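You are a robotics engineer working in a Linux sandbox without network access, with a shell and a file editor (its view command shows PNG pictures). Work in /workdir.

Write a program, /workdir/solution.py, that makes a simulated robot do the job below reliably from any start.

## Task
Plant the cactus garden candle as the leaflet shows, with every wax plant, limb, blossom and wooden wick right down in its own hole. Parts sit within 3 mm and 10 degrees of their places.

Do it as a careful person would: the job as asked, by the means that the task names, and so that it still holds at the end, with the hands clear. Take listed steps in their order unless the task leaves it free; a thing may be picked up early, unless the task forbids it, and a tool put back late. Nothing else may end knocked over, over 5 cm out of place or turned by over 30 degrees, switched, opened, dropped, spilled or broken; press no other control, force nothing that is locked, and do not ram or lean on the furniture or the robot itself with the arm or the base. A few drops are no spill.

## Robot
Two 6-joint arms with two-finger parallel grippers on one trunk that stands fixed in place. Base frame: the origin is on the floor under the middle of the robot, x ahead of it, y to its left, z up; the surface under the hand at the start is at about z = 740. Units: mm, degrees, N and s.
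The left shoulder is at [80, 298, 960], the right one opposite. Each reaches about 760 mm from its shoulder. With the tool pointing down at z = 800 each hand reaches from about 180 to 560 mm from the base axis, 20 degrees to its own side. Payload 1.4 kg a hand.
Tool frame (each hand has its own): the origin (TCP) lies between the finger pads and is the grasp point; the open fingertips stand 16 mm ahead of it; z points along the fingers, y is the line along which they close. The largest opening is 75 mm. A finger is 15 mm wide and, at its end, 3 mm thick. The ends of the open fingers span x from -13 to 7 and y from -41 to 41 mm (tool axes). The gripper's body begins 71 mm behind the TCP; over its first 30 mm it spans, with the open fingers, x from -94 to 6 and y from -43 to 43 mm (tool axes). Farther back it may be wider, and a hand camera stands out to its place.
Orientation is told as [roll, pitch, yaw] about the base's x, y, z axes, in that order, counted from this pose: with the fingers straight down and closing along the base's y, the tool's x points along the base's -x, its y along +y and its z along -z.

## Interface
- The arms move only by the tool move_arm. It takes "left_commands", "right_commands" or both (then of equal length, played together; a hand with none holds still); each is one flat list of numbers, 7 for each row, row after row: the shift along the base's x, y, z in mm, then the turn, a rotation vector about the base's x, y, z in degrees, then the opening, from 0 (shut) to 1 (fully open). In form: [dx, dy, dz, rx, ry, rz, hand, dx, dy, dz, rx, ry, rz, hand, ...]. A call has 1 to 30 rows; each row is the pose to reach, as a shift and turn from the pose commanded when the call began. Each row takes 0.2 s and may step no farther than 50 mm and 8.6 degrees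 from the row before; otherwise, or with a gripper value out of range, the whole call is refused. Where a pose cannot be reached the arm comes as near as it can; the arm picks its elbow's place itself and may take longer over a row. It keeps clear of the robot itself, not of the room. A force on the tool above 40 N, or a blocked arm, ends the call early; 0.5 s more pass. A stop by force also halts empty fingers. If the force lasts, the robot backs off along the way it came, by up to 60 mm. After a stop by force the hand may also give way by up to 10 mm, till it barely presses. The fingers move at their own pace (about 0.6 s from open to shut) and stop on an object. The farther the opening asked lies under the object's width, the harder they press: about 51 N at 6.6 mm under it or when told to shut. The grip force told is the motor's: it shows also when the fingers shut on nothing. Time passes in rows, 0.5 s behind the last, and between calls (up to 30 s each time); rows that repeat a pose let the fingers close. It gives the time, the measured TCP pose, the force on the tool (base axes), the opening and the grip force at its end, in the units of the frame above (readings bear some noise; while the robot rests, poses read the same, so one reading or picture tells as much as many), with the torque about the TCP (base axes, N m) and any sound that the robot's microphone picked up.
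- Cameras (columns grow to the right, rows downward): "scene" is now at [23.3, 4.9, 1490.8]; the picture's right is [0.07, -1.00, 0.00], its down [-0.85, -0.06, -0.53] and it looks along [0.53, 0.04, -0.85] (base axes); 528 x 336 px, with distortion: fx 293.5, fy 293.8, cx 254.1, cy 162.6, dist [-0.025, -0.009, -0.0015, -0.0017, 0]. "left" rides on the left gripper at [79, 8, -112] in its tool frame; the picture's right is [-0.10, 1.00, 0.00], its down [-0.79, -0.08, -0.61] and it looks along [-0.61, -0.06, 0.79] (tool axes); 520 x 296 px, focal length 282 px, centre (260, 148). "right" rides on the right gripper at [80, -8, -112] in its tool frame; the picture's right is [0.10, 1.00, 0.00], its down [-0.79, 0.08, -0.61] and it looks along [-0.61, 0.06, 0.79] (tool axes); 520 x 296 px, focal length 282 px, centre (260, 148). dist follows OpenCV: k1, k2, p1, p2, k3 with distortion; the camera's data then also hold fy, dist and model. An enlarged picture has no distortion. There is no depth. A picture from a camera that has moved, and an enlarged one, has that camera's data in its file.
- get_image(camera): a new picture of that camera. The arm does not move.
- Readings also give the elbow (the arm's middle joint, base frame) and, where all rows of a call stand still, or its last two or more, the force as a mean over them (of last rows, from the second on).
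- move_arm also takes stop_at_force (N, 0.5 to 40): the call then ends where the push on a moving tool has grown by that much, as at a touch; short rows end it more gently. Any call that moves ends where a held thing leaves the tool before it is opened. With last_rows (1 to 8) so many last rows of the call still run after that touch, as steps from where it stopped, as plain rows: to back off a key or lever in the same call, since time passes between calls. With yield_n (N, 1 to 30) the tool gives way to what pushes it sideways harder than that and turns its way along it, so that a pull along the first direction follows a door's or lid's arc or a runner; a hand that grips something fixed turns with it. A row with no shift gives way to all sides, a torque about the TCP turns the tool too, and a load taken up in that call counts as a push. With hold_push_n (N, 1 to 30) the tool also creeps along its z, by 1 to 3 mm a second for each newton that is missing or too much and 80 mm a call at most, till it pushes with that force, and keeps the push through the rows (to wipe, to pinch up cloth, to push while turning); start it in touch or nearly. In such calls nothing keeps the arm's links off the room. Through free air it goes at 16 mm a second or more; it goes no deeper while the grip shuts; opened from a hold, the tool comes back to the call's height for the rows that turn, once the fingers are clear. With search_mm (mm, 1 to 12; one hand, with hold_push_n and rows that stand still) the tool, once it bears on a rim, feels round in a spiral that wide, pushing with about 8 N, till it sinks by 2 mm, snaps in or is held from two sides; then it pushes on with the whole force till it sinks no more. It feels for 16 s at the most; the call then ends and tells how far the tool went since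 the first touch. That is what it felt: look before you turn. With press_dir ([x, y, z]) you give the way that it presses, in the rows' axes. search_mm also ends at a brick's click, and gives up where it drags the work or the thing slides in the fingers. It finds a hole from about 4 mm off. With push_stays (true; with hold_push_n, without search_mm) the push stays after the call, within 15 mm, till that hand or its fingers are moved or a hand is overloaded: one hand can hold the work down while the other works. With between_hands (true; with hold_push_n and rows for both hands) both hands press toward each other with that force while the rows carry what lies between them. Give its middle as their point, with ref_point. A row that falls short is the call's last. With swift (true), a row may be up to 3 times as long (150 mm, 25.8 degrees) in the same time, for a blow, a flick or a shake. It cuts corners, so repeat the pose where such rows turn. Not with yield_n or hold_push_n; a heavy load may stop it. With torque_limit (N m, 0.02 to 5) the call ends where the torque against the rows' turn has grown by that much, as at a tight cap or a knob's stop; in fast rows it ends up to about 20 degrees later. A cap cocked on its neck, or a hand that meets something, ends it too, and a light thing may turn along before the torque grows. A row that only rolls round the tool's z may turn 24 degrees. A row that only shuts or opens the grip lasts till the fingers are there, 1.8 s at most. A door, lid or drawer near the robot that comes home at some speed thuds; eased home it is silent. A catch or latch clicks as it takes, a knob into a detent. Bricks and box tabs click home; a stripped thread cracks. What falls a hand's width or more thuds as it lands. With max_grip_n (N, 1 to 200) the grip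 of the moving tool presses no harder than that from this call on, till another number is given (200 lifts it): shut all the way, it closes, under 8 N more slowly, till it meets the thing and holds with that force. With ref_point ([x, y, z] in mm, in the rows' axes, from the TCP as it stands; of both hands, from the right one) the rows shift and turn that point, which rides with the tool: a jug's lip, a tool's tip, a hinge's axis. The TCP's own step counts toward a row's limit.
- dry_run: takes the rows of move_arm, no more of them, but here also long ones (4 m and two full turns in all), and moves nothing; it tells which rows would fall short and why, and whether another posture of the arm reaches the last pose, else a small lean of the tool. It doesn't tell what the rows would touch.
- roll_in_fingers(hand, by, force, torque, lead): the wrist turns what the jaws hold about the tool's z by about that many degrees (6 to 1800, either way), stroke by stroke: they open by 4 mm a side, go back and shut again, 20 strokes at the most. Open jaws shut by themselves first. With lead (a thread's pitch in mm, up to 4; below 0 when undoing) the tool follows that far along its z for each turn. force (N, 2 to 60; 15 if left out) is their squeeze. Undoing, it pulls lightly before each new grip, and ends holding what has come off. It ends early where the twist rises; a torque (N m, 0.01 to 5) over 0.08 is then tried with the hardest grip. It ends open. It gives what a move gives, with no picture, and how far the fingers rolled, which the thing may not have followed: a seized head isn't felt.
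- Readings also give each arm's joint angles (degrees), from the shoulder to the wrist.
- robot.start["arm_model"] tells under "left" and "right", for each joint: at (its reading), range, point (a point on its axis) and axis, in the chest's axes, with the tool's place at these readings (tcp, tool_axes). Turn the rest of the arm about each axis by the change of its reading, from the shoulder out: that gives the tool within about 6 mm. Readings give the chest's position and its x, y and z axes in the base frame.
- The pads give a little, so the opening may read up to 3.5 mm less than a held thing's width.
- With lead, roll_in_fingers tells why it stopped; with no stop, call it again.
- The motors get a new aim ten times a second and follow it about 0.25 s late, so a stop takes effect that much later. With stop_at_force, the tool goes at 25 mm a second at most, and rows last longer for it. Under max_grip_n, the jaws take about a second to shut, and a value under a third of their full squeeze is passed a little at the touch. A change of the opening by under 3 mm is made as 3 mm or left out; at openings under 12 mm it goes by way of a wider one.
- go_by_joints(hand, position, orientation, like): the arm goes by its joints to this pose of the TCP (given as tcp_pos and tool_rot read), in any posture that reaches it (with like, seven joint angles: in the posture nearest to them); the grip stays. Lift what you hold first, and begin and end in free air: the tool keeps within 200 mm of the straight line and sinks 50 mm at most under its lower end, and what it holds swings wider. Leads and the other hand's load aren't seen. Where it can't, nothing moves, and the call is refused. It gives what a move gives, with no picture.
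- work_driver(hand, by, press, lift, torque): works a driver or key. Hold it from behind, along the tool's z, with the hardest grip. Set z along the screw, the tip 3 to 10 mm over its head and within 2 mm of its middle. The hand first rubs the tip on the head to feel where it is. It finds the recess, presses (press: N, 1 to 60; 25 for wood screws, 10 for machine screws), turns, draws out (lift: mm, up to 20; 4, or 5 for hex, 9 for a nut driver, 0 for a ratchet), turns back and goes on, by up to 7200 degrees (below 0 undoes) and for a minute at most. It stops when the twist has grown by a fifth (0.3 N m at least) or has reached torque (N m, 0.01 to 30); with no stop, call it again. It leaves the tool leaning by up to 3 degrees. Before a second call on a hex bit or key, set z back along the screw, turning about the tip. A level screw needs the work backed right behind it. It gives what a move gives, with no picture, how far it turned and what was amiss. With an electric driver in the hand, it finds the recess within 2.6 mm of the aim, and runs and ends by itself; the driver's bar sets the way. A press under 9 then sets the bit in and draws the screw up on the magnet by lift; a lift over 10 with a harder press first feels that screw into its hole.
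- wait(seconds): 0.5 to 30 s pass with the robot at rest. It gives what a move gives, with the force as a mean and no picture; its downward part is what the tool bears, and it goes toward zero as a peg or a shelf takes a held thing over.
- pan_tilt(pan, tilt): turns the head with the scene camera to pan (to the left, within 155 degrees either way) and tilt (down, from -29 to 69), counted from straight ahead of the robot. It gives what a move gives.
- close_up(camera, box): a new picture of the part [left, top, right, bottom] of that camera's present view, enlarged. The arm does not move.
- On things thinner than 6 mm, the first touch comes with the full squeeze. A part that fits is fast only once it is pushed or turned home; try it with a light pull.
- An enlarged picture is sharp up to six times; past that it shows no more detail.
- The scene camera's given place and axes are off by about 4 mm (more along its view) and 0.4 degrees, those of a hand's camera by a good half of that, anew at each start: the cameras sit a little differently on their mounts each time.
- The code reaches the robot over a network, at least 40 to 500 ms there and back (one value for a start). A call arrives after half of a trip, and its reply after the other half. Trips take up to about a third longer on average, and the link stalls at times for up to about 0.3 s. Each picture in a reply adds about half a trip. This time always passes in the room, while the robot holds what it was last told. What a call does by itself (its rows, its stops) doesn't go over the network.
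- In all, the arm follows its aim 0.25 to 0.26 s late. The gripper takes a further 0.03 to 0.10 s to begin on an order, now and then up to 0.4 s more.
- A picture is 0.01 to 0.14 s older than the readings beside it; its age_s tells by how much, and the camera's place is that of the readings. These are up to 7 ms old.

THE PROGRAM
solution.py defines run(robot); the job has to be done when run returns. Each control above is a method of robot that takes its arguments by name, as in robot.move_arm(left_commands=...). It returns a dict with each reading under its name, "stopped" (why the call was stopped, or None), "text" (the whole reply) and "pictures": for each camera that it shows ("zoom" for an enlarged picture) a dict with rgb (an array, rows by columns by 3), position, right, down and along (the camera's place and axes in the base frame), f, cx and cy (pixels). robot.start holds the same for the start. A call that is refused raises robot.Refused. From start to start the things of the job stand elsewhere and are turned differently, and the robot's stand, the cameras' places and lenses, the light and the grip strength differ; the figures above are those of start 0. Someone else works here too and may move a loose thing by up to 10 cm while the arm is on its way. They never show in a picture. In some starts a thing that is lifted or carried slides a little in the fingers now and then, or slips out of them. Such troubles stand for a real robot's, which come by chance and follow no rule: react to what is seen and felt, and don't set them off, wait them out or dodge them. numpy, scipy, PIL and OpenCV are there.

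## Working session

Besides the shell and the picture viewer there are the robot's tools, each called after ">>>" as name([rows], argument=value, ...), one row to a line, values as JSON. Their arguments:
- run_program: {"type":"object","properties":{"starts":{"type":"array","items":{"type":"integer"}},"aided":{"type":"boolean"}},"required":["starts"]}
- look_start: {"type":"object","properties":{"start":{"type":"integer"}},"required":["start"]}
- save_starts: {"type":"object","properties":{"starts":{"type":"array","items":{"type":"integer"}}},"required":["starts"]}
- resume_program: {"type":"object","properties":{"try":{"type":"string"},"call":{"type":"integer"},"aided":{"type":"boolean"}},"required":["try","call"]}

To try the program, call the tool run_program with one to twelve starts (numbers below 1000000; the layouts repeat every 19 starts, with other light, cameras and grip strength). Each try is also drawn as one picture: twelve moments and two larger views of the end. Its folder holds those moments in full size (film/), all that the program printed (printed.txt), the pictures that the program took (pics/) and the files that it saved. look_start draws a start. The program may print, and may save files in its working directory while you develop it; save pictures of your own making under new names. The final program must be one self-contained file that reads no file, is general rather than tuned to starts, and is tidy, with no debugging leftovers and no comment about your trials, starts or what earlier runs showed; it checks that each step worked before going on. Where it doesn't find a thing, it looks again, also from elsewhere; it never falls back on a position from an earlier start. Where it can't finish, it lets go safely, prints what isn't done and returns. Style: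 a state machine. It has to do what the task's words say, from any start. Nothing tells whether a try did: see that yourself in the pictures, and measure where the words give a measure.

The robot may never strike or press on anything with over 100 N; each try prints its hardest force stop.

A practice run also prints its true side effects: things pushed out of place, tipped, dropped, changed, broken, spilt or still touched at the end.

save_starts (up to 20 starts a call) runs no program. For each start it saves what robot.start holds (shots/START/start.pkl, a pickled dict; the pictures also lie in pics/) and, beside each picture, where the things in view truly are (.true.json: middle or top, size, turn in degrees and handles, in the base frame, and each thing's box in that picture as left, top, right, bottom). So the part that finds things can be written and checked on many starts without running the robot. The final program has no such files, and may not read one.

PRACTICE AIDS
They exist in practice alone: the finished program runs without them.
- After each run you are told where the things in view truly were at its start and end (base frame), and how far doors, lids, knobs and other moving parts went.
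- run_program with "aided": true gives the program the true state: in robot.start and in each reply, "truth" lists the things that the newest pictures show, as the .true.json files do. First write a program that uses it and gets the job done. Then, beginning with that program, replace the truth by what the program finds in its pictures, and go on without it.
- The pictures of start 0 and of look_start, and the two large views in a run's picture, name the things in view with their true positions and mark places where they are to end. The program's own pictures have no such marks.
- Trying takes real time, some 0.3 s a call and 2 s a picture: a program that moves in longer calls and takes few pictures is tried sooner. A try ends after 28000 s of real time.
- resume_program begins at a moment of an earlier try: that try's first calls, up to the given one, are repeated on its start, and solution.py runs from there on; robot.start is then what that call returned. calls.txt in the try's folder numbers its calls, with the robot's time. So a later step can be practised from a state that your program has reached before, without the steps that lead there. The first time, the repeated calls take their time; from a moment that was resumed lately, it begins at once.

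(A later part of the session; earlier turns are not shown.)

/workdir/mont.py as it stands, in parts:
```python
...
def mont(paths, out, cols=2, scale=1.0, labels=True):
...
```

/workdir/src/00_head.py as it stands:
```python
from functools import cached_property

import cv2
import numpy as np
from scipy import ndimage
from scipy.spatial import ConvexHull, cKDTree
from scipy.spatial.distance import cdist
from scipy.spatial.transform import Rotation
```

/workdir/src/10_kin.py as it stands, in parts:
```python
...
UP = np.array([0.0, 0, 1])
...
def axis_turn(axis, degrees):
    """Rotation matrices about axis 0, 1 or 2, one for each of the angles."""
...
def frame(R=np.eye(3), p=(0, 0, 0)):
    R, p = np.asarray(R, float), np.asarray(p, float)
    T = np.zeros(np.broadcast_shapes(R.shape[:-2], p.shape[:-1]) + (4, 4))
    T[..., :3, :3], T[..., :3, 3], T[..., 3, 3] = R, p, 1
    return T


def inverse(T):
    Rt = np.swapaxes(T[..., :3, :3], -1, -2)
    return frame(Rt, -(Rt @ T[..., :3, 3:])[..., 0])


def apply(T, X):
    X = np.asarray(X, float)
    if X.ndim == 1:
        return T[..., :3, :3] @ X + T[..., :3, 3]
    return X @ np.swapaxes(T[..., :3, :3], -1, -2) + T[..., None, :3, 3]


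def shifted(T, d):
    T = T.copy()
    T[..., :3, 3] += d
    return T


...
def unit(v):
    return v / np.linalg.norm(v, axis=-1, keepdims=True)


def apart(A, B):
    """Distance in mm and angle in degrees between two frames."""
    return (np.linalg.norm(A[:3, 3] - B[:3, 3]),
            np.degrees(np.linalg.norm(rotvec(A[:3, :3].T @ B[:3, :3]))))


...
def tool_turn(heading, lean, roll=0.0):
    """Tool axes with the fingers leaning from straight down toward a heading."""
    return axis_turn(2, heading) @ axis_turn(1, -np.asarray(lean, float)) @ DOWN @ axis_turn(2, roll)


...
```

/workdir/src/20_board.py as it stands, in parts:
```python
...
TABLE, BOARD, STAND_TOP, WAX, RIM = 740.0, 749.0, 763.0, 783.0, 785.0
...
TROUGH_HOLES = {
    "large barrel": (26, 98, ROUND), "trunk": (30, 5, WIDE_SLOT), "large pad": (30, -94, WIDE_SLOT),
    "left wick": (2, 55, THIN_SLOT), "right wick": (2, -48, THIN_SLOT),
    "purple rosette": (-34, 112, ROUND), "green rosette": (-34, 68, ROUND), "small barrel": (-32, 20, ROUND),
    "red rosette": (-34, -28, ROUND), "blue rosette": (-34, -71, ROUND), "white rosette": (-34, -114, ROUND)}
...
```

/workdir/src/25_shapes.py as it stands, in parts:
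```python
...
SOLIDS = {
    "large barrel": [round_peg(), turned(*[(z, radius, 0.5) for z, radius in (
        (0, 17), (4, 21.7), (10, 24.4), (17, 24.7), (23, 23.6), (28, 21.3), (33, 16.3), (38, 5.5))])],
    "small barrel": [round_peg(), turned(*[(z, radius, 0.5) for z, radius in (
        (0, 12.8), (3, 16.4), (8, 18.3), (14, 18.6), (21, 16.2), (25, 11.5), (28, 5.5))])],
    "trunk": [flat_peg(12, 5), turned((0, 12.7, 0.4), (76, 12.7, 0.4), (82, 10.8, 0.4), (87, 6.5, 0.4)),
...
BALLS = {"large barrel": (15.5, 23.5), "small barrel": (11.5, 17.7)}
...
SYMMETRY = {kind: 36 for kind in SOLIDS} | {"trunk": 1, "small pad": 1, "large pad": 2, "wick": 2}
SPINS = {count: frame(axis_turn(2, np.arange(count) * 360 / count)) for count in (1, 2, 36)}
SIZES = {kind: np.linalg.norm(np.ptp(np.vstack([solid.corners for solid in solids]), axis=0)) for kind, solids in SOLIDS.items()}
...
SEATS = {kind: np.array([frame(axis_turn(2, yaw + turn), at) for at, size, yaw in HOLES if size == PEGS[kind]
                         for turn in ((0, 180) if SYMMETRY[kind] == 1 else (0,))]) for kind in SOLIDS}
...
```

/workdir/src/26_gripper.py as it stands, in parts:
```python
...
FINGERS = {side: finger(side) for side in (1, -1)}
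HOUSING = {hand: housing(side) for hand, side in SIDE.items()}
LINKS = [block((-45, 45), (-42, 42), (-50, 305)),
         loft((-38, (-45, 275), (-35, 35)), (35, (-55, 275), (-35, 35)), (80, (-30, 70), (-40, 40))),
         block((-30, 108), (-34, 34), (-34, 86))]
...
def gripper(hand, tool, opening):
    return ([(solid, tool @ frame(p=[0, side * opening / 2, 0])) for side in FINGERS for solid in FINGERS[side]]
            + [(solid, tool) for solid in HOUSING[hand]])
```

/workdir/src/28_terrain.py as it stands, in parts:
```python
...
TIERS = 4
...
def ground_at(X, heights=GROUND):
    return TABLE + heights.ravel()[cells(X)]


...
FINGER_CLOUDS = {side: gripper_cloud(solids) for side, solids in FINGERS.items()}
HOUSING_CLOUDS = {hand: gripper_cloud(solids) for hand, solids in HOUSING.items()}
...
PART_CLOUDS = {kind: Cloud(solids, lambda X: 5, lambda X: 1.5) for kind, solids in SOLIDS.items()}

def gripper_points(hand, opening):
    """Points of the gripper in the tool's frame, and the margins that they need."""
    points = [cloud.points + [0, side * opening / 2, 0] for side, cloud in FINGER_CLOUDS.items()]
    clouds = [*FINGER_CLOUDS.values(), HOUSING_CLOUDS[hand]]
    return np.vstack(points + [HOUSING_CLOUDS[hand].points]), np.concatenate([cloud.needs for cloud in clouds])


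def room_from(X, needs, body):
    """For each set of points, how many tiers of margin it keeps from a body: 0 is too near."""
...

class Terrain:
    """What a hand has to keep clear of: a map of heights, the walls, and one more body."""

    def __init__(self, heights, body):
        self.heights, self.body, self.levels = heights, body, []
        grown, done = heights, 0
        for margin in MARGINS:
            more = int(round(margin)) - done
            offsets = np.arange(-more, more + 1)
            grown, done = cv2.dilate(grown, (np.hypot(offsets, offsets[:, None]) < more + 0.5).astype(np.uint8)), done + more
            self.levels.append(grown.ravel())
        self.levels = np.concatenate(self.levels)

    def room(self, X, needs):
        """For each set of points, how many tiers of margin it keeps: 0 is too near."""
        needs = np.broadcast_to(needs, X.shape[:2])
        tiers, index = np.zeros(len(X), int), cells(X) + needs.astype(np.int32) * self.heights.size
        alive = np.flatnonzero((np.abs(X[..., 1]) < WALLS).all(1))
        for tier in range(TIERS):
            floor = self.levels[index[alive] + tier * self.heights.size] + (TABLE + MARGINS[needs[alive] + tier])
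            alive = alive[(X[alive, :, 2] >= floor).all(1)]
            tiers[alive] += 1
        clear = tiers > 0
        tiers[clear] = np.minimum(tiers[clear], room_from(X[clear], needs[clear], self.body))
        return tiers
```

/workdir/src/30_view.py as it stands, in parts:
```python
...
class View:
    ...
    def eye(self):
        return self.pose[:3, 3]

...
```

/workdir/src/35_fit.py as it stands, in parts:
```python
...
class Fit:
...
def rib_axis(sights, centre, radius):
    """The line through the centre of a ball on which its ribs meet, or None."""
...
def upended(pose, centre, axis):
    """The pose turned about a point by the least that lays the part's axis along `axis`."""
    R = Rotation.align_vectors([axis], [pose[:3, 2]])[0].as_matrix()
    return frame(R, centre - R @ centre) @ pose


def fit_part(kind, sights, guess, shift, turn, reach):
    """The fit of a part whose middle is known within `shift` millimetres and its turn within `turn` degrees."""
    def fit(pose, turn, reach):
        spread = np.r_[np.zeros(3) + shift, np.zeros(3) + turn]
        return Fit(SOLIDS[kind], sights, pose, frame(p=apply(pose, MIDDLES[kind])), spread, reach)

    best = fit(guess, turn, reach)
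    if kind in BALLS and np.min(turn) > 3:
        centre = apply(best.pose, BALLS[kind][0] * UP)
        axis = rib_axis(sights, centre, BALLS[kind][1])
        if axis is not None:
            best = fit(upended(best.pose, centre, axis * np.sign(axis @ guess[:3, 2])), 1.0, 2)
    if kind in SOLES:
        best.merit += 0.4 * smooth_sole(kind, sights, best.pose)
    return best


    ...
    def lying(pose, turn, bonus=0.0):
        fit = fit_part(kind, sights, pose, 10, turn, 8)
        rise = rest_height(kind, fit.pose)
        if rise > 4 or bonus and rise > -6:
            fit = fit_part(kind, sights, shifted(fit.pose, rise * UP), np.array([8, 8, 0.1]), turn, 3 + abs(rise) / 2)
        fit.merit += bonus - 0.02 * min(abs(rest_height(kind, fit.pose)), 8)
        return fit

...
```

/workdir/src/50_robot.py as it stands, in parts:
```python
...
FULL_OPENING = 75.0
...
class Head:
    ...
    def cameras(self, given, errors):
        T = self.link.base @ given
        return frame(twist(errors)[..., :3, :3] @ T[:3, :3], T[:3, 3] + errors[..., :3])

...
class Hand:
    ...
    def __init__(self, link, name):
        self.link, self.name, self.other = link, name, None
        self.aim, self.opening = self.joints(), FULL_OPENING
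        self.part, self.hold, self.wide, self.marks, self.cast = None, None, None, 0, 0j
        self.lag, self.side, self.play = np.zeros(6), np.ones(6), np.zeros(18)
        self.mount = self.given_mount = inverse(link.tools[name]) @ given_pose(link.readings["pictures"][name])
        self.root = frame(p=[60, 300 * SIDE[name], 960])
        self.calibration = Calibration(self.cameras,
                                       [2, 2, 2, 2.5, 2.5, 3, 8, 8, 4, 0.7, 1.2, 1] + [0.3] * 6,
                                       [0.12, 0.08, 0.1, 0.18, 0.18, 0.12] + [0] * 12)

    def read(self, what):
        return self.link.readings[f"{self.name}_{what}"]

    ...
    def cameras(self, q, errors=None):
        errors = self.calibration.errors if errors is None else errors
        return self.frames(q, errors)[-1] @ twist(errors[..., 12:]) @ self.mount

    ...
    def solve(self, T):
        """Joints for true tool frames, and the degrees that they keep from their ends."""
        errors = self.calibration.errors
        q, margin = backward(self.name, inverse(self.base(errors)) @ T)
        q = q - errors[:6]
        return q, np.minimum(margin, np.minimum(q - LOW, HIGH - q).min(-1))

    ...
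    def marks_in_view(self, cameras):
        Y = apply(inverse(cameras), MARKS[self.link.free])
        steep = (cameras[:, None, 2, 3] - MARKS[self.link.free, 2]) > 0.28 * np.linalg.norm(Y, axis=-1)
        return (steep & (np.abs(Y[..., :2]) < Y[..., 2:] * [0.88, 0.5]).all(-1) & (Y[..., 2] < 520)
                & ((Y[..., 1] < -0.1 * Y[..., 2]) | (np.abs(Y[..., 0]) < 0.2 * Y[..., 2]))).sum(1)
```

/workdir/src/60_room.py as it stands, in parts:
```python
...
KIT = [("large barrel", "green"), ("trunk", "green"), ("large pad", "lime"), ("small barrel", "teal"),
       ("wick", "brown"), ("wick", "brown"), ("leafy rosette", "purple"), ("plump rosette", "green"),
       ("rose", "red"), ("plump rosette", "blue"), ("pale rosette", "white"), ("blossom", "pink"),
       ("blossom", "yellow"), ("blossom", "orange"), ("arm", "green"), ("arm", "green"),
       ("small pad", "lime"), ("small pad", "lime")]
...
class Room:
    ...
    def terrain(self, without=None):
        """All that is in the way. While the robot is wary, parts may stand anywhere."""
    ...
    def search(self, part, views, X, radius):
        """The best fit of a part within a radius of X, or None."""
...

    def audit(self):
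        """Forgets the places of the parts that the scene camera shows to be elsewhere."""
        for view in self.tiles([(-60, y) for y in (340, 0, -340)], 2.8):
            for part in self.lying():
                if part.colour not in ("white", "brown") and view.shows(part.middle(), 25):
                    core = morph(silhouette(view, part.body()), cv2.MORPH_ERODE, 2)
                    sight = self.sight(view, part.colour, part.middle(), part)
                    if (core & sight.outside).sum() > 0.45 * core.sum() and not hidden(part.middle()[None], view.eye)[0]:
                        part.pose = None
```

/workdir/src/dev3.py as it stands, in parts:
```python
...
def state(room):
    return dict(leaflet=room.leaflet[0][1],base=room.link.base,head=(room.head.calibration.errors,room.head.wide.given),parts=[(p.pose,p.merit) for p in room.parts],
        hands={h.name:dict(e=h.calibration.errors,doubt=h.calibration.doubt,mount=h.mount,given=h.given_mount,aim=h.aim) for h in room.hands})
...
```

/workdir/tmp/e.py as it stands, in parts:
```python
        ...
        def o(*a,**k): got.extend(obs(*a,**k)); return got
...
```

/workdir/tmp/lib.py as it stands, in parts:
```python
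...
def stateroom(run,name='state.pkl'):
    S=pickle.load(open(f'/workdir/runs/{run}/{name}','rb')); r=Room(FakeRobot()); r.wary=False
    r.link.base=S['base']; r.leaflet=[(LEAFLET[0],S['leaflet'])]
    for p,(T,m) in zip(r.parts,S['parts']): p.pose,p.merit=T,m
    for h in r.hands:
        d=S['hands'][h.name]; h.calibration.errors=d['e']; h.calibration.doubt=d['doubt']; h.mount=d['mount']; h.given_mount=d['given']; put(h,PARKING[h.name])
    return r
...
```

```bash
cd /workdir
python3 - <<'E'
def sub(f,a,b,c=1):
    s=open(f).read(); assert a in s,(f,a); open(f,'w').write(s.replace(a,b,c))
sub('src/35_fit.py','''    if kind in BALLS and np.min(turn) > 3:
        centre = apply(best.pose, BALLS[kind][0] * UP)
        axis = rib_axis(sights, centre, BALLS[kind][1])
        if axis is not None:
            best = fit(upended(best.pose, centre, axis * np.sign(axis @ guess[:3, 2])), 1.0, 2)
''','''    if kind in BALLS:
        centre = apply(best.pose, BALLS[kind][0] * UP)
        axis = rib_axis(sights, centre, BALLS[kind][1])
        if axis is not None and np.min(turn) > 3:
            best = fit(upended(best.pose, centre, axis * np.sign(axis @ guess[:3, 2])), 1.0, 2)
        elif axis is not None:
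            best.merit -= np.clip(np.linalg.norm(np.cross(axis, best.pose[:3, 2])) - 0.15, 0, 0.25)
''')
sub('src/28_terrain.py','''def gripper_points(hand, opening):
    """Points of the gripper in the tool's frame, and the margins that they need."""
    points = [cloud.points + [0, side * opening / 2, 0] for side, cloud in FINGER_CLOUDS.items()]
    clouds = [*FINGER_CLOUDS.values(), HOUSING_CLOUDS[hand]]
    return np.vstack(points + [HOUSING_CLOUDS[hand].points]), np.concatenate([cloud.needs for cloud in clouds])
''','''def gripper_points(hand, opening):
    """Points of the gripper in the tool's frame for one or more openings, and the margins that they need."""
    clouds = FINGER_CLOUDS | {0: HOUSING_CLOUDS[hand]}
    points = [cloud.points + np.multiply.outer(opening, [[0, side / 2, 0]]) for side, cloud in clouds.items()]
    return np.concatenate(points, axis=-2), np.concatenate([cloud.needs for cloud in clouds.values()])
''')
sub('src/28_terrain.py','''class Terrain:''','''def room_from_gripper(X, needs, hand, openings):
    """Tiers of margin for sets of points in a tool's frame, each with its own opening of that gripper."""
    folded = X.copy()
    folded[..., 1] = np.abs(X[..., 1]) - openings[:, None] / 2
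    return np.minimum(room_from(folded, needs, [(solid, np.eye(4)) for solid in FINGERS[1]]),
                      room_from(X, needs, [(solid, np.eye(4)) for solid in HOUSING[hand]]))


class Terrain:''')
E
cat > src/65_grasps.py <<'E'


# ------------------------------------------------------------------- grasps
def pinch(z, width, flaw=0.0, yaw=90, tilt=0, x=0.0):
    """A place on a part where the fingers can close: its middle, its line, its width, and what speaks against it."""
    return np.array([x, 0, z]), (axis_turn(2, yaw) @ axis_turn(1, tilt))[:, 0], width, flaw


PEG_PINCH = pinch(-4.5, 6, 1.5)
PINCHES = {
    "large barrel": [pinch(15.5, 49.5, abs(tilt) / 15, tilt=tilt) for tilt in (0, -20, 20, -40, 40)] + [PEG_PINCH],
    "small barrel": [pinch(11.5, 37.2, abs(tilt) / 15, tilt=tilt) for tilt in (0, -20, 20, -40, 40)] + [PEG_PINCH],
    "trunk": [pinch(z, 25.4, abs(z - 45) / 30, yaw) for z in (10, 28, 45, 60, 70) for yaw in range(0, 180, 30)],
    "large pad": [pinch(z, 14) for z in (18, 31, 44)] + [pinch(z, 48, 0.6, 0) for z in (30, 42)],
    "small pad": ([pinch(z, 10.4, abs(z - 17) / 12, x=0.31 * z) for z in (10, 17, 25)]
                  + [pinch(z, 24, 0.8, 0, 15, 0.31 * z) for z in (15, 20)]),
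    "wick": [pinch(z, width, flaw, yaw) for z in (6, 12, 18) for width, flaw, yaw in ((2, 0, 90), (12, 0.8, 0))],
    "arm": [pinch(z, 17, abs(z - 14) / 15) for z in (6, 13, 19)] + [PEG_PINCH],
    "blossom": [pinch(4.5, 22.5), PEG_PINCH],
    "leafy rosette": [pinch(7.5, 31), PEG_PINCH],
    "pale rosette": [pinch(7.5, 31), PEG_PINCH],
    "plump rosette": [pinch(6.5, 31), PEG_PINCH],
    "rose": [pinch(9.5, 31), PEG_PINCH],
}
# Where a pinch may lie on the finger pads, as x and z of the tool, and what speaks against it.
BITES = [(-1, 7, 0.0), (0, 10, 0.4), (1.5, 11.5, 1.1), (2.5, 12.5, 2.2)]
TAKING, LEAVING, LEAST_OPENING = 7.0, 3.5, 13.0
STANDOFF, LIFT = 38.0, 32.0
CRAMP = np.array([np.inf, 2.5, 1.2, 0.5, 0.0])


def opened(width, more):
    return np.clip(width + more, LEAST_OPENING, FULL_OPENING)


def backed(tools, distance):
    return shifted(tools, -distance * tools[..., :3, 2])


def spins_of(kind):
    return SPINS[36 if SYMMETRY[kind] == 36 else 1]


class Grasps:
    """Frames of the tool in a part's frame, each with the width between the fingers and a cost."""

    def __init__(self, tools, widths, costs):
        self.tools, self.widths, self.costs = np.array(tools), np.array(widths, float), np.array(costs, float)

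    def __len__(self):
        return len(self.costs)

    def dearer(self, more):
        """Those that are still possible with some more cost."""
        costs = self.costs + more
        return Grasps(*(values[np.isfinite(costs)] for values in (self.tools, self.widths, costs)))


@cache
def grasps_of(kind):
    """All grasps of a kind of part, apart from the turns of a round one about its axis."""
    found, body = [], [(solid, np.eye(4)) for solid in SOLIDS[kind]]
    for middle, line, width, flaw in PINCHES[kind]:
        for y in (line,) if SYMMETRY[kind] == 36 else (line, -line):
            z = unit(y * y[2] - UP)
            turns = np.column_stack([np.cross(y, z), y, z]) @ axis_turn(1, np.arange(0, 360, 7.5))
            found += [(frame(R, middle - R @ [x, 0, depth]), width, flaw + risk) for R in turns for x, depth, risk in BITES]
    grasps = Grasps(*zip(*found))
    clear = np.ones(len(grasps), bool)
    for more, distance in ((3, 0), (TAKING, 8), (TAKING, 16), (TAKING, 26)):
        points, _ = gripper_points("left", grasps.widths + more)
        clear &= room_from(apply(backed(grasps.tools, distance), points), 0, body) > 0
    return grasps.dearer(np.where(clear, 0, np.inf))
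E
cat > src/70_plan.py <<'E'


# ----------------------------------------------------------------- planning
BY_SEAT, BY_HANDOVER = 3.5, 4.5


def strain(q, margin):
    """The cost of postures that come near the ends of the joints."""
    bend = np.abs(q[..., 4])
    return np.where((margin > 3) & (bend < 78), (14 - margin).clip(0) / 5 + (bend - 55).clip(0) / 15, np.inf)


@dataclass
class Way:
    """How a part gets on from a grasp: into a hole, or at the joints `meeting` into a grasp of the other hand."""
    cost: float = np.inf
    hand: Hand = None
    grasp: np.ndarray = None
    width: float = 0.0
    target: np.ndarray = None
    meeting: np.ndarray = None
    next_grasp: np.ndarray = None
    next_width: float = 0.0


class Planner:
    """Finds the cheapest way of one part to one of some poses, each of which has a cost of its own."""

    def __init__(self, room, part, goals):
        self.room, self.part, self.goals = room, part, goals
        self.terrain, self.spins, self.grasps = room.terrain(part), spins_of(part.kind), grasps_of(part.kind)

    def access(self, hand, pose, grasps, more):
        """The cost of each grasp on the part at a pose, with the way in and out, and the part's best spin for it."""
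        poses = pose @ self.spins
        tools, openings = poses @ grasps.tools[:, None], opened(grasps.widths, more)
        costs = strain(*hand.solve(tools))
        g, s = np.nonzero(np.isfinite(costs))
        for rows in np.array_split(np.arange(len(g)), len(g) // 1500 + 1):
            points, needs = gripper_points(hand.name, openings[g[rows]])
            costs[g[rows], s[rows]] += CRAMP[self.terrain.room(apply(tools[g[rows], s[rows]], points), needs)]
        costs += 0.004 * np.abs(hand.solve(tools)[0][..., 4:]).sum(-1)
        costs[np.argsort(np.argsort(costs, axis=1), axis=1) > 2] = np.inf
        for distance, rise in ((STANDOFF, 0), (0, LIFT), (0, 0), (14, 0), (0, 12)):
            g, s = np.nonzero(np.isfinite(costs))
            q, margin = hand.solve(shifted(backed(tools[g, s], distance), rise * UP))
            tiers = hand.room(q, self.terrain, 0, openings[g], [])
            costs[g, s] += 0.15 * (strain(q, margin) + CRAMP[tiers])
        return costs.min(1), poses[costs.argmin(1)]

    def placing(self, hand, grasps, targets):
        """The cost of putting the part down from each grasp, and the pose to put it in."""
        best, poses = np.full(len(grasps), np.inf), np.zeros((len(grasps), 4, 4))
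        for target, extra in targets:
            costs, spun = self.access(hand, shifted(target, 1.5 * UP), grasps, LEAVING)
            better = costs + extra < best
            best[better], poses[better] = costs[better] + extra, shifted(spun[better], -1.5 * UP)
        return best, poses

    def picking(self, hand, pose, grasps):
        """The grasps that can take the part from a pose, turned as they have to be."""
        costs, spun = self.access(hand, pose, grasps, TAKING)
        return Grasps(inverse(pose) @ spun @ grasps.tools, grasps.widths, grasps.costs).dearer(costs)

    def finishing(self, hand, targets):
        return self.grasps.dearer(self.placing(hand, self.grasps, targets)[0])

    def stopovers(self):
        """Seats from which the part can be taken to its goal, with the cost of that."""
        last = {hand: self.finishing(hand, self.goals) for hand in self.room.hands}
        seats = [seat for seat in SEATS[self.part.kind] if self.room.fits(self.part, seat)
                 and (seat[2, 3] < WAX or SYMMETRY[self.part.kind] < 36) and apart(seat, self.part.pose)[0] > 6 * (self.part in self.room.lying())
                 and all(apart(seat, goal)[0] > 6 for goal, _ in self.goals)]
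        seats.sort(key=lambda seat: max(apart(seat, self.room.link.base @ hand.root)[0] for hand in last))
        costs = [min(self.picking(hand, seat, grasps).costs.min(initial=np.inf) for hand, grasps in last.items())
                 for seat in seats[:6]]
        return [(seat, cost + BY_SEAT) for seat, cost in zip(seats, costs) if cost < np.inf]

    def direct(self, hand, held, targets):
        costs, poses = self.placing(hand, held, targets)
        if not np.isfinite(costs).any():
            return Way()
        k = (costs + held.costs).argmin()
        return Way(costs[k] + held.costs[k], hand, held.tools[k], held.widths[k], poses[k])

    def pairs(self, giver, held, taken):
        """Pairs of grasps that leave each other room, cheapest first: their cost, their numbers, and the second one as spun."""
        chance = np.random.default_rng(0)
        i, j = (np.argsort(grasps.costs + chance.random(len(grasps)))[:600] for grasps in (held, taken))
        axes = self.spins[:, :3, :3] @ taken.tools[j, None, :3, 2:3]
        cos = np.einsum("ia,jsa->ijs", held.tools[i, :3, 2], axes[..., 0])
        rank = (held.costs[i, None, None] + taken.costs[j, None] + 3 * chance.random(cos.shape, np.float32)
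                + np.where(cos < 0.55, 2 * cos.clip(0), np.inf))
        a, b, s = np.unravel_index(np.argsort(rank, axis=None)[:min(6000, np.isfinite(rank).sum())], rank.shape)
        i, j, spun = i[a], j[b], self.spins[s] @ taken.tools[j[b]]
        tiers = np.full(len(i), TIERS)
        for one, two in ((0, TAKING), (TAKING, 0)):
            sides = [(giver.name, held.tools[i], held.widths[i] + one), (giver.other.name, spun, taken.widths[j] + two)]
            for (name, tools, openings), (other, frames, gap) in (sides, sides[::-1]):
                for rows in np.array_split(np.flatnonzero(tiers), 6):
                    points, needs = gripper_points(name, openings[rows])
                    X = apply(inverse(frames[rows]) @ tools[rows], points)
                    tiers[rows] = np.minimum(tiers[rows], room_from_gripper(X, np.maximum(needs, 2), other, gap[rows]))
        costs = held.costs[i] + taken.costs[j] + 1.3 * CRAMP[tiers]
        return [(costs[k], i[k], j[k], spun[k]) for k in np.argsort(costs) if tiers[k]]

    def postures(self, hand):
        """Joints and tool frames with which a hand can offer a part in front of the trough."""
        turns = tool_turn(*(grid.ravel() for grid in np.meshgrid(
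            np.arange(-150, 151, 15), np.arange(5, 111, 13), np.arange(-180, 180, 20))))
        places = apply(self.room.link.base, [(x, y, z) for x, z in ((370, 930), (430, 850), (470, 900)) for y in (-70, 0, 70)])
        tools = frame(turns[:, None], places).reshape(-1, 4, 4)
        q, margin = hand.solve(tools)
        costs = np.where(margin > 8, strain(q, margin), np.inf)
        good = np.isfinite(costs)
        costs = costs[good] - 0.2 * np.minimum(hand.marks_in_view(tools[good] @ hand.mount), 3)
        return q[good], tools[good], costs

    def meeting(self, giver, postures, grasp, width, next_grasp, next_width):
        """The cost and the giver's joints of the best posture for a handover."""
        q, tools, costs = postures
        taker, poses = giver.other, tools @ inverse(grasp)
        (at, margin), (before, spare) = (taker.solve(backed(poses @ next_grasp, distance)) for distance in (0, STANDOFF))
        away, rest = giver.solve(backed(tools, STANDOFF))
        costs = costs + strain(at, margin - 4) + 0.3 * strain(before, spare - 2) + 0.3 * strain(away, rest)
        best = np.argsort(costs)[:min(120, np.isfinite(costs).sum())]
        for hand, joints, gap in ((giver, q, width), (taker, at, next_width), (taker, before, next_width), (giver, away, width)):
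            best = best[hand.room(joints[best], self.terrain, 5, opened(gap, TAKING), []) > 1]
        best = best[self.terrain.room(apply(poses[best], PART_CLOUDS[self.part.kind].points), 5) > 2]
        costs[best] -= 0.3 * np.minimum(taker.marks_in_view(taker.cameras(before[best])), 3)
        for k in best[np.argsort(costs[best])][:8]:
            if all(hand.room(joints[k:k + 1], self.terrain, 5, gap, list(zip(LINKS, hand.other.frames(others[k]))))[0] > 1
                   for hand, joints, others, gap in ((taker, at, q, next_width), (giver, q, at, width))):
                return costs[k] + 1.5, q[k]
        return np.inf, None

    def handovers(self, giver, held, taken, count):
        """The cheapest ways to pass the part from some grasps of a hand to some of the other one."""
        if not len(held) or not len(taken):
            return []
        ways, postures, tried = [], self.postures(giver), []
        for cost, i, j, spun in self.pairs(giver, held, taken):
            offset = inverse(held.tools[i]) @ spun
            key = np.r_[offset[:3, :3].ravel(), held.tools[i, 2, :3] * (count > 10)]
            if tried and np.linalg.norm(tried - key, axis=1).min() < 0.25:
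                continue
            tried.append(key)
            more, q = self.meeting(giver, postures, held.tools[i], held.widths[i], spun, taken.widths[j])
            if q is not None:
                ways.append(Way(cost + more + BY_HANDOVER, giver, held.tools[i], held.widths[i], None, q, spun, taken.widths[j]))
            if len(ways) == count or len(tried) == 150:
                break
        return ways

    def best(self, sources):
        """The cheapest way from some grasps of each hand, trying the roundabout ones only if they can pay."""
        def cheapest(ways):
            return min(ways, key=lambda way: way.cost, default=Way())

        sources = {hand: held for hand, held in sources.items() if len(held)}
        least = min((held.costs.min() for held in sources.values()), default=np.inf)
        way, targets = cheapest(self.direct(hand, held, self.goals) for hand, held in sources.items()), self.goals
        if way.cost > least + BY_SEAT + 3:
            targets = self.goals + self.stopovers()
            way = cheapest([way] + [self.direct(hand, held, targets[len(self.goals):]) for hand, held in sources.items()])
        if way.cost > least + BY_HANDOVER + 5:
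            way = cheapest([way] + [found for hand, held in sources.items()
                                    for found in self.handovers(hand, held, self.finishing(hand.other, targets), 6)])
        if way.cost > least + 2 * BY_HANDOVER + 10:
            for hand, held in sources.items():
                back = self.handovers(hand.other, self.grasps, self.finishing(hand, targets), 40)
                between = Grasps([w.grasp for w in back], [w.width for w in back], [w.cost for w in back])
                way = cheapest([way] + self.handovers(hand, held, between, 6))
        return way

    def from_rest(self):
        return self.best({hand: self.picking(hand, self.part.pose, self.grasps) for hand in self.room.hands})

    def from_hand(self, hand):
        return self.best({hand: Grasps([inverse(hand.hold)], [hand.width], [0])})
E
python3 - <<'E'
def sub(f,a,b,c=1):
    s=open(f).read(); assert a in s,(f,a); open(f,'w').write(s.replace(a,b,c))
sub('/workdir/src/00_head.py','from functools import cached_property','from dataclasses import dataclass\nfrom functools import cache, cached_property')
sub('/workdir/src/50_robot.py','self.part, self.hold, self.wide, self.marks, self.cast = None, None, None, 0, 0j','self.part, self.hold, self.width = None, None, 0.0\n        self.wide, self.marks, self.cast = None, 0, 0j')
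sub('/workdir/src/60_room.py','''    def audit(self):''','''    def fits(self, part, seat):
        """Whether a part can be lowered into a seat without meeting another."""
        points = PART_CLOUDS[part.kind].points
        X = apply(shifted(seat, 3 * UP), points[points[:, 2] >= 0])
        return self.terrain(part).room(X[None], np.array(0))[0] > 0

    def audit(self):''')
E
cat > src/75_goals.py <<'E'


# ------------------------------------------------------------------ the job
@dataclass
class Goal:
    """A hole that the leaflet shows a part in: in the trough, or on the part of another goal."""
    step: int
    name: str
    place: np.ndarray
    carrier: "Goal" = None
    part: Part = None
    failures: int = 0

    def pose(self):
        return self.carrier.part.pose @ self.place if self.carrier else self.place


def leaflet_goals():
    def in_trough(step, name, hole):
        return Goal(step, name, frame(axis_turn(2, -90), (*TROUGH_HOLES[hole][:2], WAX)))

    def on(carrier, name, x, z, yaw=0):
        return Goal(4, name, frame(axis_turn(2, yaw), (x, 0, z)), carrier)

    barrel, trunk, pad, left_wick, right_wick, small = first = [in_trough(2, name, hole) for name, hole in (
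        ("green large barrel", "large barrel"), ("green trunk", "trunk"), ("lime large pad", "large pad"),
        ("brown wick", "left wick"), ("brown wick", "right wick"), ("teal small barrel", "small barrel"))]
    rosettes = [in_trough(3, f"{colour} {kind}", colour + " rosette") for kind, colour in KIT if "rose" in kind]
    return first + rosettes + [on(trunk, "green arm", -32, 41), on(trunk, "green arm", 32, 53),
                               on(pad, "lime small pad", -12.5, 53, 180), on(pad, "lime small pad", 12.5, 53),
                               on(trunk, "yellow blossom", 0, 87), on(barrel, "pink blossom", 0, 38),
                               on(small, "orange blossom", 0, 28)]
E
cat > tmp/p1.py <<'E'
exec(open('tmp/lib.py').read())
def runof(k): return sorted(glob.glob(f'runs/02[234]_start{k}/state.pkl'))[-1].split('/')[1]
def lean(T): return np.degrees(np.arccos(-T[2,2]))
def goals_for(part,goal):
    P=goal.pose(); return [(P,0.)]+([(P@SPINS[2][1],7.)] if SYMMETRY[part.kind]==2 else [])
def simulate(k,only=None):
    room=stateroom(runof(k)); goals=leaflet_goals(); out=[]
    for goal in goals:
        t=time.process_time(); cands=[p for p in room.parts if str(p)==goal.name and all(g.part is not p for g in goals)]
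        if only and not re.search(only,goal.name): part=cands[0]; part.pose=goal.pose(); goal.part=part; continue
        ways=[(Planner(room,p,goals_for(p,goal)).from_rest(),p) for p in cands]
        way,part=min(ways,key=lambda e:e[0].cost); txt='%.1f '%way.cost
        for n in range(6):
            if way.hand is None: txt+='FAIL'; break
            h=way.hand
            if h.part is None: txt+='%s%.0f/w%.0f'%(h.name[0].upper(),lean(part.pose@way.grasp),way.width)
            if way.target is not None:
                h.part=None; part.pose=way.target; txt+='>%.0f'%lean(part.pose@way.grasp)
                if apart(part.pose,goal.pose())[0]<3:
                    if SYMMETRY[part.kind]==2 and apart(part.pose,goal.pose())[1]>90: txt+=' flipped'
                    break
                txt+=' seat(%d,%d) '%tuple(part.pose[:2,3]); way=Planner(room,part,goals_for(part,goal)).from_rest()
            else:
                h.part=None; o=h.other; o.part=part; o.hold=inverse(way.next_grasp); o.width=way.next_width; part.pose=h.frames(way.meeting)[-1]@inverse(way.grasp)
                txt+=' PASS w%.0f'%o.width; way=Planner(room,part,goals_for(part,goal)).from_hand(o)
        for h in room.hands: h.part=None
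        part.pose=goal.pose(); goal.part=part
        out.append(f"{goal.name.split(' ',1)[1] if 'ros' not in goal.name and 'bloss' not in goal.name else goal.name.split()[0]}: {txt} [{time.process_time()-t:.0f}s]")
    print(k,'; '.join(out),flush=True)
if __name__=='__main__':
    for k in sys.argv[2:]: simulate(int(k),sys.argv[1])
E
time python3 tmp/p1.py . 0
```

```text
0 large barrel: 0.0 L15/w50>15 [2s]; trunk: inf FAIL [9s]; large pad: 1.5 R52/w48>53 [2s]; wick: 1.3 L52/w12>53 [1s]; wick: 1.1 R37/w12>38 [0s]; small barrel: 0.4 L30/w37>30 [1s]; purple: 2.0 L45/w31>45 [1s]; green: 1.7 L23/w31>22 [1s]; red: 1.1 L15/w31>15 [1s]; blue: 1.7 L22/w31>23 [0s]; white: 1.7 L30/w31>30 [1s]; arm: 0.4 L45/w17>45 [2s]; arm: 0.4 R45/w17>45 [1s]; small pad: 14.1 L40/w24 PASS w10 PASS w24>33 [9s]; small pad: 1.1 L53/w24>54 [0s]; yellow: 1.1 R45/w22>45 [1s]; pink: 1.7 L22/w22>23 [0s]; orange: 1.7 L45/w22>45 [0s]
real	0m21.109s
user	0m27.704s
sys	0m4.911s
```

```bash
cd /workdir && cat > tmp/p2.py <<'E'
__name__='x'
exec(open('tmp/p1.py').read())
k=int(sys.argv[1]); room=stateroom(runof(k)); goals=leaflet_goals()
for goal in goals:
    part=[p for p in room.parts if str(p)==goal.name and all(g.part is not p for g in goals)][0]
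    if re.search(sys.argv[2],goal.name): break
    part.pose=goal.pose(); goal.part=part
P=Planner(room,part,goals_for(part,goal)); print(len(P.grasps),part.pose)
def desc(G):
    z=G.tools[:,:3,2]; y=G.tools[:,:3,1]; c=apply(G.tools,np.array([0,0,9.]))
    return ' '.join(f'(c{c[k,2]:.0f} z{z[k].round(1)} y{y[k].round(1)} {G.costs[k]:.1f})' for k in np.argsort(G.costs)[:3])
pk={h:P.picking(h,part.pose,P.grasps) for h in room.hands}; fin={h:P.finishing(h,P.goals) for h in room.hands}
for h in room.hands: print(h.name,'pick',len(pk[h]),desc(pk[h])); print(h.name,'fin',len(fin[h]),desc(fin[h]))
for h in room.hands:
    if len(pk[h]) and len(fin[h.other]):
        pr=P.pairs(h,pk[h],fin[h.other]); print('pairs',h.name,len(pr)); post=P.postures(h); print(len(post[0]))
        for cost,i,j,spun in pr[:400:40]:
            print('%.1f'%cost,'ang %.0f'%np.degrees(np.arccos(pk[h].tools[i][:3,2]@spun[:3,2])),P.meeting(h,post,pk[h].tools[i],pk[h].widths[i],spun,fin[h.other].widths[j]))
E
python3 tmp/p2.py 0 trunk
```

```text
Traceback (most recent call last):
  File "/workdir/tmp/p2.py", line 2, in <module>
    exec(open('tmp/p1.py').read())
    ~~~~^^^^^^^^^^^^^^^^^^^^^^^^^^
  File "<string>", line 1, in <module>
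  File "<string>", line 3, in <module>
  File "/workdir/src/75_goals.py", line 4, in <module>
    @dataclass
     ^^^^^^^^^
AttributeError: 'NoneType' object has no attribute '__dict__'. Did you mean: '__dir__'?
```

```bash
cd /workdir && sed -i 's/carrier: "Goal" = None/carrier: object = None/' src/75_goals.py && python3 tmp/p2.py 0 trunk
```

```text
4950 [[  -1.     -0.     -0.01 -120.69]
 [  -0.01   -0.      1.    198.56]
 [  -0.      1.      0.    761.59]
 [   0.      0.      0.      1.  ]]
left pick 0 
left fin 358 (c43 z[ 0.4  0.3 -0.9] y[-0.5  0.9  0. ] 0.2) (c43 z[ 0.5  0.3 -0.8] y[-0.5  0.9  0. ] 0.2) (c43 z[ 0.6  0.4 -0.7] y[-0.5  0.9  0. ] 0.2)
right pick 0 
right fin 120 (c58 z[-0.4  0.6 -0.7] y[-0.9 -0.5  0. ] 0.5) (c58 z[-0.4  0.7 -0.6] y[-0.9 -0.5  0. ] 0.5) (c58 z[-0.4  0.8 -0.5] y[-0.9 -0.5  0. ] 0.5)
```

```bash
cd /workdir && python3 - <<'E'
def sub(f,a,b,c=1):
    s=open(f).read(); assert a in s,(f,a); open(f,'w').write(s.replace(a,b,c))
f='src/65_grasps.py'
sub(f,'''    "trunk": [pinch(z, 25.4, abs(z - 45) / 30, yaw) for z in (10, 28, 45, 60, 70) for yaw in range(0, 180, 30)],
''','''    "trunk": ([pinch(z, 25.4, abs(z - 45) / 30, yaw) for z in (7, 12, 28, 42, 51, 56, 63, 71) for yaw in range(0, 180, 30)]
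              + [pinch(z, 53.2, 0.8, 0, x=x) for x, z in ((-14, 21), (14, 49))]
              + [pinch(z, 17, 2, yaw, x=x) for x, z in ((-32, 34), (32, 46)) for yaw in range(0, 180, 45)]),
''')
sub(f,'''            found += [(frame(R, middle - R @ [x, 0, depth]), width, flaw + risk) for R in turns for x, depth, risk in BITES]
''','''            found += [(frame(R, middle - R @ [x, 0, depth]), width, flaw + risk)
                      for R in turns for x, depth, risk in BITES[:2 if SIZES[kind] > 70 else None]]
''')
E
python3 tmp/p2.py 0 trunk; export OMP_NUM_THREADS=1 OPENBLAS_NUM_THREADS=1; (python3 tmp/p1.py . 1 2 3 4 5 6 7 8 9 > tmp/o1.txt &  python3 tmp/p1.py . 10 11 12 13 14 15 16 17 18 > tmp/o2.txt; wait); cat tmp/o1.txt tmp/o2.txt | python3 -c "
import sys,re
for l in sys.stdin:
    k,r=l.split(' ',1); print(k,'; '.join(e for e in r.strip().split('; ') if 'PASS' in e or 'FAIL' in e or 'seat' in e or 'flip' in e or float(e.split(': ')[1].split()[0])>3.3))
"
```

```text
4242 [[  -1.     -0.     -0.01 -120.69]
 [  -0.01   -0.      1.    198.56]
 [  -0.      1.      0.    761.59]
 [   0.      0.      0.      1.  ]]
left pick 34 (c50 z[ 0. -1. -0.] y[-1.  0.  0.] 1.1) (c51 z[ 0.  -1.   0.1] y[ 1. -0. -0.] 1.5) (c49 z[ 0. -1. -0.] y[-1.  0.  0.] 1.5)
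left fin 297 (c49 z[ 0.3  0.4 -0.9] y[-0.9  0.5  0. ] 0.2) (c40 z[ 0.4  0.3 -0.9] y[-0.5  0.9  0. ] 0.3) (c40 z[ 0.5  0.3 -0.8] y[-0.5  0.9  0. ] 0.3)
right pick 0 
right fin 91 (c49 z[-0.7  0.4 -0.6] y[-0.5 -0.9  0. ] 0.4) (c54 z[-0.4  0.6 -0.7] y[-0.9 -0.5  0. ] 0.4) (c54 z[-0.4  0.7 -0.6] y[-0.9 -0.5  0. ] 0.4)
pairs left 973
7000
2.6 ang 113 (np.float64(0.0), array([-18.57,  10.99, 117.93,  19.64, -34.54, -53.08]))
3.1 ang 139 (np.float64(0.28536287444503605), array([-25.9 ,  50.41,  84.1 ,  -8.43, -56.99, -65.68]))
3.3 ang 107 (np.float64(0.0), array([-22.16,  21.27,  96.89,  45.72, -27.68, -35.71]))
3.5 ang 98 (np.float64(0.0), array([-25.77,  28.49,  83.05,  61.59, -16.89, -41.55]))
3.6 ang 120 (np.float64(0.0), array([-11.82,  30.5 , 125.95, -41.24, -43.56, -79.66]))
3.8 ang 132 (np.float64(0.22916229037877822), array([-25.9 ,  50.41,  84.1 ,  -8.43, -56.99, -65.68]))
3.9 ang 180 (inf, None)
4.0 ang 140 (np.float64(0.29638875615108295), array([ -9.9 ,  35.79, 111.64, -19.82, -57.55, -63.98]))
4.1 ang 126 (inf, None)
4.3 ang 120 (np.float64(0.0), array([-11.82,  30.5 , 125.95, -41.24, -43.56, -79.66]))
1 trunk: 7.6 L14/w25 PASS w25>45 [8s]; large pad: 10.1 R31/w14 PASS w14 PASS w48>38 [3s]; small barrel: 5.2 L13/w37 PASS w37>53 [3s]; small pad: 14.6 R46/w24 PASS w10 PASS w24>68 [9s]; small pad: 5.9 R61/w24>61 [0s]; yellow: 3.9 R45/w22>45 [0s]
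2 small pad: 5.3 L46/w10>45 [0s]; orange: 9.1 R7/w22 PASS w22>45 [2s]
3 large barrel: 8.7 L54/w50 PASS w50>60 [2s]; trunk: inf FAIL [0s]; large pad: 10.2 R38/w14 PASS w14 PASS w48>38 [3s]; small barrel: inf FAIL [0s]; green: 3.9 L45/w31>45 [0s]; small pad: 14.3 L53/w24 PASS w10 PASS w24>61 [8s]; small pad: 8.1 L15/w10>15 seat(-55,200) R61/w24>61 [0s]
4 trunk: 8.4 L32/w25>60 seat(40,275) L38/w25>38 [1s]; small pad: 14.9 L52/w24 PASS w10 PASS w24>47 [11s]
5 large pad: 9.1 R61/w14>60 flipped [0s]; small barrel: 5.6 L49/w37 PASS w37>53 [3s]; small pad: 14.5 L53/w24 PASS w10 PASS w24>33 [6s]; pink: 9.4 L8/w22 PASS w22>60 [1s]
6 trunk: 7.4 L13/w53 PASS w25>60 [1s]; large pad: 10.3 R38/w14 PASS w14 PASS w48>45 [3s]; purple: 5.6 R38/w31>38 seat(-55,-200) L45/w31>45 [1s]; blue: 8.8 L24/w31>22 seat(-150,275) L30/w31>30 [1s]; small pad: 14.1 L53/w24 PASS w10 PASS w24>47 [6s]; pink: 11.1 L8/w22 PASS w22>75 [1s]
7 purple: 12.2 R34/w31 PASS w31 PASS w31>53 [5s]; arm: 8.4 R7/w17 PASS w17>60 [3s]; small pad: 14.2 L53/w24 PASS w10 PASS w24>33 [8s]
8 large barrel: 6.2 L42/w50 PASS w50>45 [2s]; trunk: 6.3 R8/w53 PASS w25>45 [2s]; large pad: 12.9 R53/w14>53 flipped [0s]; green: 13.2 L29/w31 PASS w31 PASS w31>38 [4s]; small pad: 14.1 L46/w24 PASS w10 PASS w24>54 [7s]
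9 trunk: 6.1 L0/w25 PASS w25>30 [2s]; small pad: 14.3 L53/w24 PASS w10 PASS w24>40 [10s]
10 trunk: inf FAIL [6s]; large pad: 10.2 R31/w14 PASS w14 PASS w48>38 [3s]; small pad: 14.6 L46/w24 PASS w10 PASS w24>61 [9s]; orange: 4.6 R37/w22>38 [0s]
11 trunk: 6.4 L42/w25 PASS w25>53 [2s]; large pad: 10.2 R45/w14 PASS w14 PASS w48>38 [3s]; small pad: 14.8 L53/w24 PASS w10 PASS w24>68 [8s]; small pad: 5.7 L53/w24>54 seat(-55,200) R54/w24>54 [0s]
12 trunk: 7.4 L46/w25>45 seat(40,275) L45/w25>45 [1s]; small pad: 14.6 L53/w24 PASS w10 PASS w24>61 [10s]
13 trunk: 9.6 L46/w53 PASS w25>60 [1s]; large pad: 7.5 R46/w14>45 flipped [0s]; arm: 3.8 R9/w17>83 [0s]; small pad: 14.2 L54/w24 PASS w10 PASS w24>47 [8s]
14 trunk: 7.0 L18/w25 PASS w25>45 [1s]; large pad: 10.2 R45/w14 PASS w14 PASS w48>38 [3s]; red: 7.0 L8/w31 PASS w31>22 [1s]; arm: 6.3 R44/w17>45 seat(-150,-200) R38/w17>38 [1s]; small pad: 14.4 L54/w24 PASS w10 PASS w24>61 [8s]
15 large barrel: inf FAIL [0s]; trunk: 6.6 L20/w25 PASS w25>30 [2s]; large pad: 10.1 R16/w14 PASS w14 PASS w48>22 [3s]; small pad: 14.3 R26/w24 PASS w10 PASS w24>68 [8s]
16 trunk: 6.9 L10/w53 PASS w25>45 [2s]; large pad: 9.4 R61/w14>60 flipped [0s]; small pad: 14.4 L46/w24 PASS w10 PASS w24>54 [8s]; small pad: 4.5 R61/w24>61 [0s]
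17 small pad: 14.8 L53/w24 PASS w10 PASS w24>47 [10s]; pink: 9.1 L8/w22 PASS w22>45 [2s]
18 trunk: 7.6 L27/w25>68 seat(40,275) L38/w25>38 [1s]; large pad: 7.6 R45/w14>45 flipped [0s]; green: 3.4 L15/w31>15 [0s]; arm: 7.8 L16/w17>83 [0s]; small pad: 14.3 R39/w24 PASS w10 PASS w24>61 [8s]; small pad: 5.2 L1/w10>0 seat(-55,200) R40/w24>40 [0s]; pink: 5.6 L30/w22>30 [0s]/workdir/tmp/p1.py:3: RuntimeWarning: invalid value encountered in arccos
  def lean(T): return np.degrees(np.arccos(-T[2,2]))
/workdir/tmp/p1.py:3: RuntimeWarning: invalid value encountered in arccos
  def lean(T): return np.degrees(np.arccos(-T[2,2]))
```

```bash
cd /workdir && export OMP_NUM_THREADS=1 OPENBLAS_NUM_THREADS=1; cat > tmp/top.py <<'E'
exec(open('tmp/lib.py').read())
def topview(room,centre,r=130,s=2.0,extra=()):
    H=room.terrain().heights; n=int(2*r*s)
    xs=centre[0]+r-np.arange(n)/s; ys=centre[1]+r-np.arange(n)/s
    X=np.stack([*np.meshgrid(xs,ys,indexing='ij'),np.zeros((n,n))],-1)
    im=cv2.applyColorMap(np.clip((ground_at(X,H)-TABLE)*3.5,0,255).astype(np.uint8),cv2.COLORMAP_BONE); im=(im*0.75+60).astype(np.uint8)
    def poly(body,col):
        for so,T in body:
            C=apply(T,so.corners); uv=np.c_[(centre[1]+r-C[:,1])*s,(centre[0]+r-C[:,0])*s]
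            cv2.polylines(im,[cv2.convexHull(uv.astype(np.int32))],True,col,1,cv2.LINE_AA)
    poly(room.leaflet,(0,0,255))
    for p in room.lying(): poly(p.body(),(0,160,0))
    poly(extra,(255,0,0))
    return im
def runof(k): return sorted(glob.glob(f'runs/02[234]_start{k}/state.pkl'))[-1].split('/')[1]
E
cat > tmp/v4.py <<'E'
exec(open('tmp/top.py').read())
ims=[]
for k,i in ((3,1),(10,1),(15,0)):
    room=stateroom(runof(k)); p=room.parts[i]; ims.append(topview(room,p.middle()+(30 if k!=3 else 90,0,0),170,1.5)); print(k,p.pose[:3].round(2).tolist(),apply(room.link.base,np.array([60,300,0.])),room.leaflet[0][1][:3,3])
mont(ims,'tmp/a.png',3,1)
E
python3 tmp/v4.py; for a in "3 trunk" "10 trunk" "15 large.barrel"; do python3 tmp/p2.py $a | tail -n +5 | cut -c1-200 | head -8; done
```

```text
3 [[0.62, -0.06, 0.78, -83.21], [0.77, -0.17, -0.62, 335.38], [0.17, 0.98, -0.06, 765.07]] [-560.72  323.78    0.  ] [141.66 -20.18 740.  ]
10 [[0.62, 0.07, -0.78, 115.63], [-0.78, -0.1, -0.62, 296.17], [-0.12, 0.99, -0.0, 761.77]] [-546.64  320.26    0.  ] [164.13 -47.33 740.  ]
15 [[-0.04, 0.46, -0.89, 203.2], [-0.07, -0.89, -0.46, 252.34], [-1.0, 0.05, 0.07, 763.08]] [-503.48  415.34    0.  ] [133.98  20.57 740.  ]
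left pick 0 
left fin 104 (c40 z[ 0.7  0.4 -0.6] y[-0.5  0.9  0. ] 0.3) (c54 z[ 0.4  0.7 -0.6] y[-0.9  0.5  0. ] 0.4) (c54 z[ 0.4  0.8 -0.5] y[-0.9  0.5  0. ] 0.4)
right pick 0 
right fin 99 (c54 z[-0.4  0.7 -0.6] y[-0.9 -0.5  0. ] 0.4) (c54 z[-0.4  0.6 -0.7] y[-0.9 -0.5  0. ] 0.4) (c49 z[-0.7  0.4 -0.6] y[-0.5 -0.9  0. ] 0.4)
left pick 0 
left fin 112 (c40 z[ 0.7  0.4 -0.6] y[-0.5  0.9  0. ] 0.3) (c54 z[ 0.4  0.6 -0.7] y[-0.9  0.5  0. ] 0.4) (c54 z[ 0.4  0.7 -0.6] y[-0.9  0.5  0. ] 0.4)
right pick 0 
right fin 116 (c54 z[-0.4  0.6 -0.7] y[-0.9 -0.5  0. ] 0.4) (c54 z[-0.4  0.7 -0.6] y[-0.9 -0.5  0. ] 0.4) (c49 z[-0.6  0.4 -0.7] y[-0.5 -0.9  0. ] 0.4)
left pick 0 
left fin 24 (c13 z[ 0.6 -0.  -0.8] y[0. 1. 0.] 0.0) (c13 z[ 0.7 -0.  -0.7] y[0. 1. 0.] 0.0) (c13 z[ 0.8 -0.  -0.6] y[0. 1. 0.] 0.0)
right pick 0 
right fin 29 (c13 z[ 0.7 -0.  -0.7] y[0. 1. 0.] 0.0) (c13 z[ 0.6 -0.  -0.8] y[0. 1. 0.] 0.0) (c13 z[ 0.8 -0.  -0.6] y[0. 1. 0.] 0.0)
```

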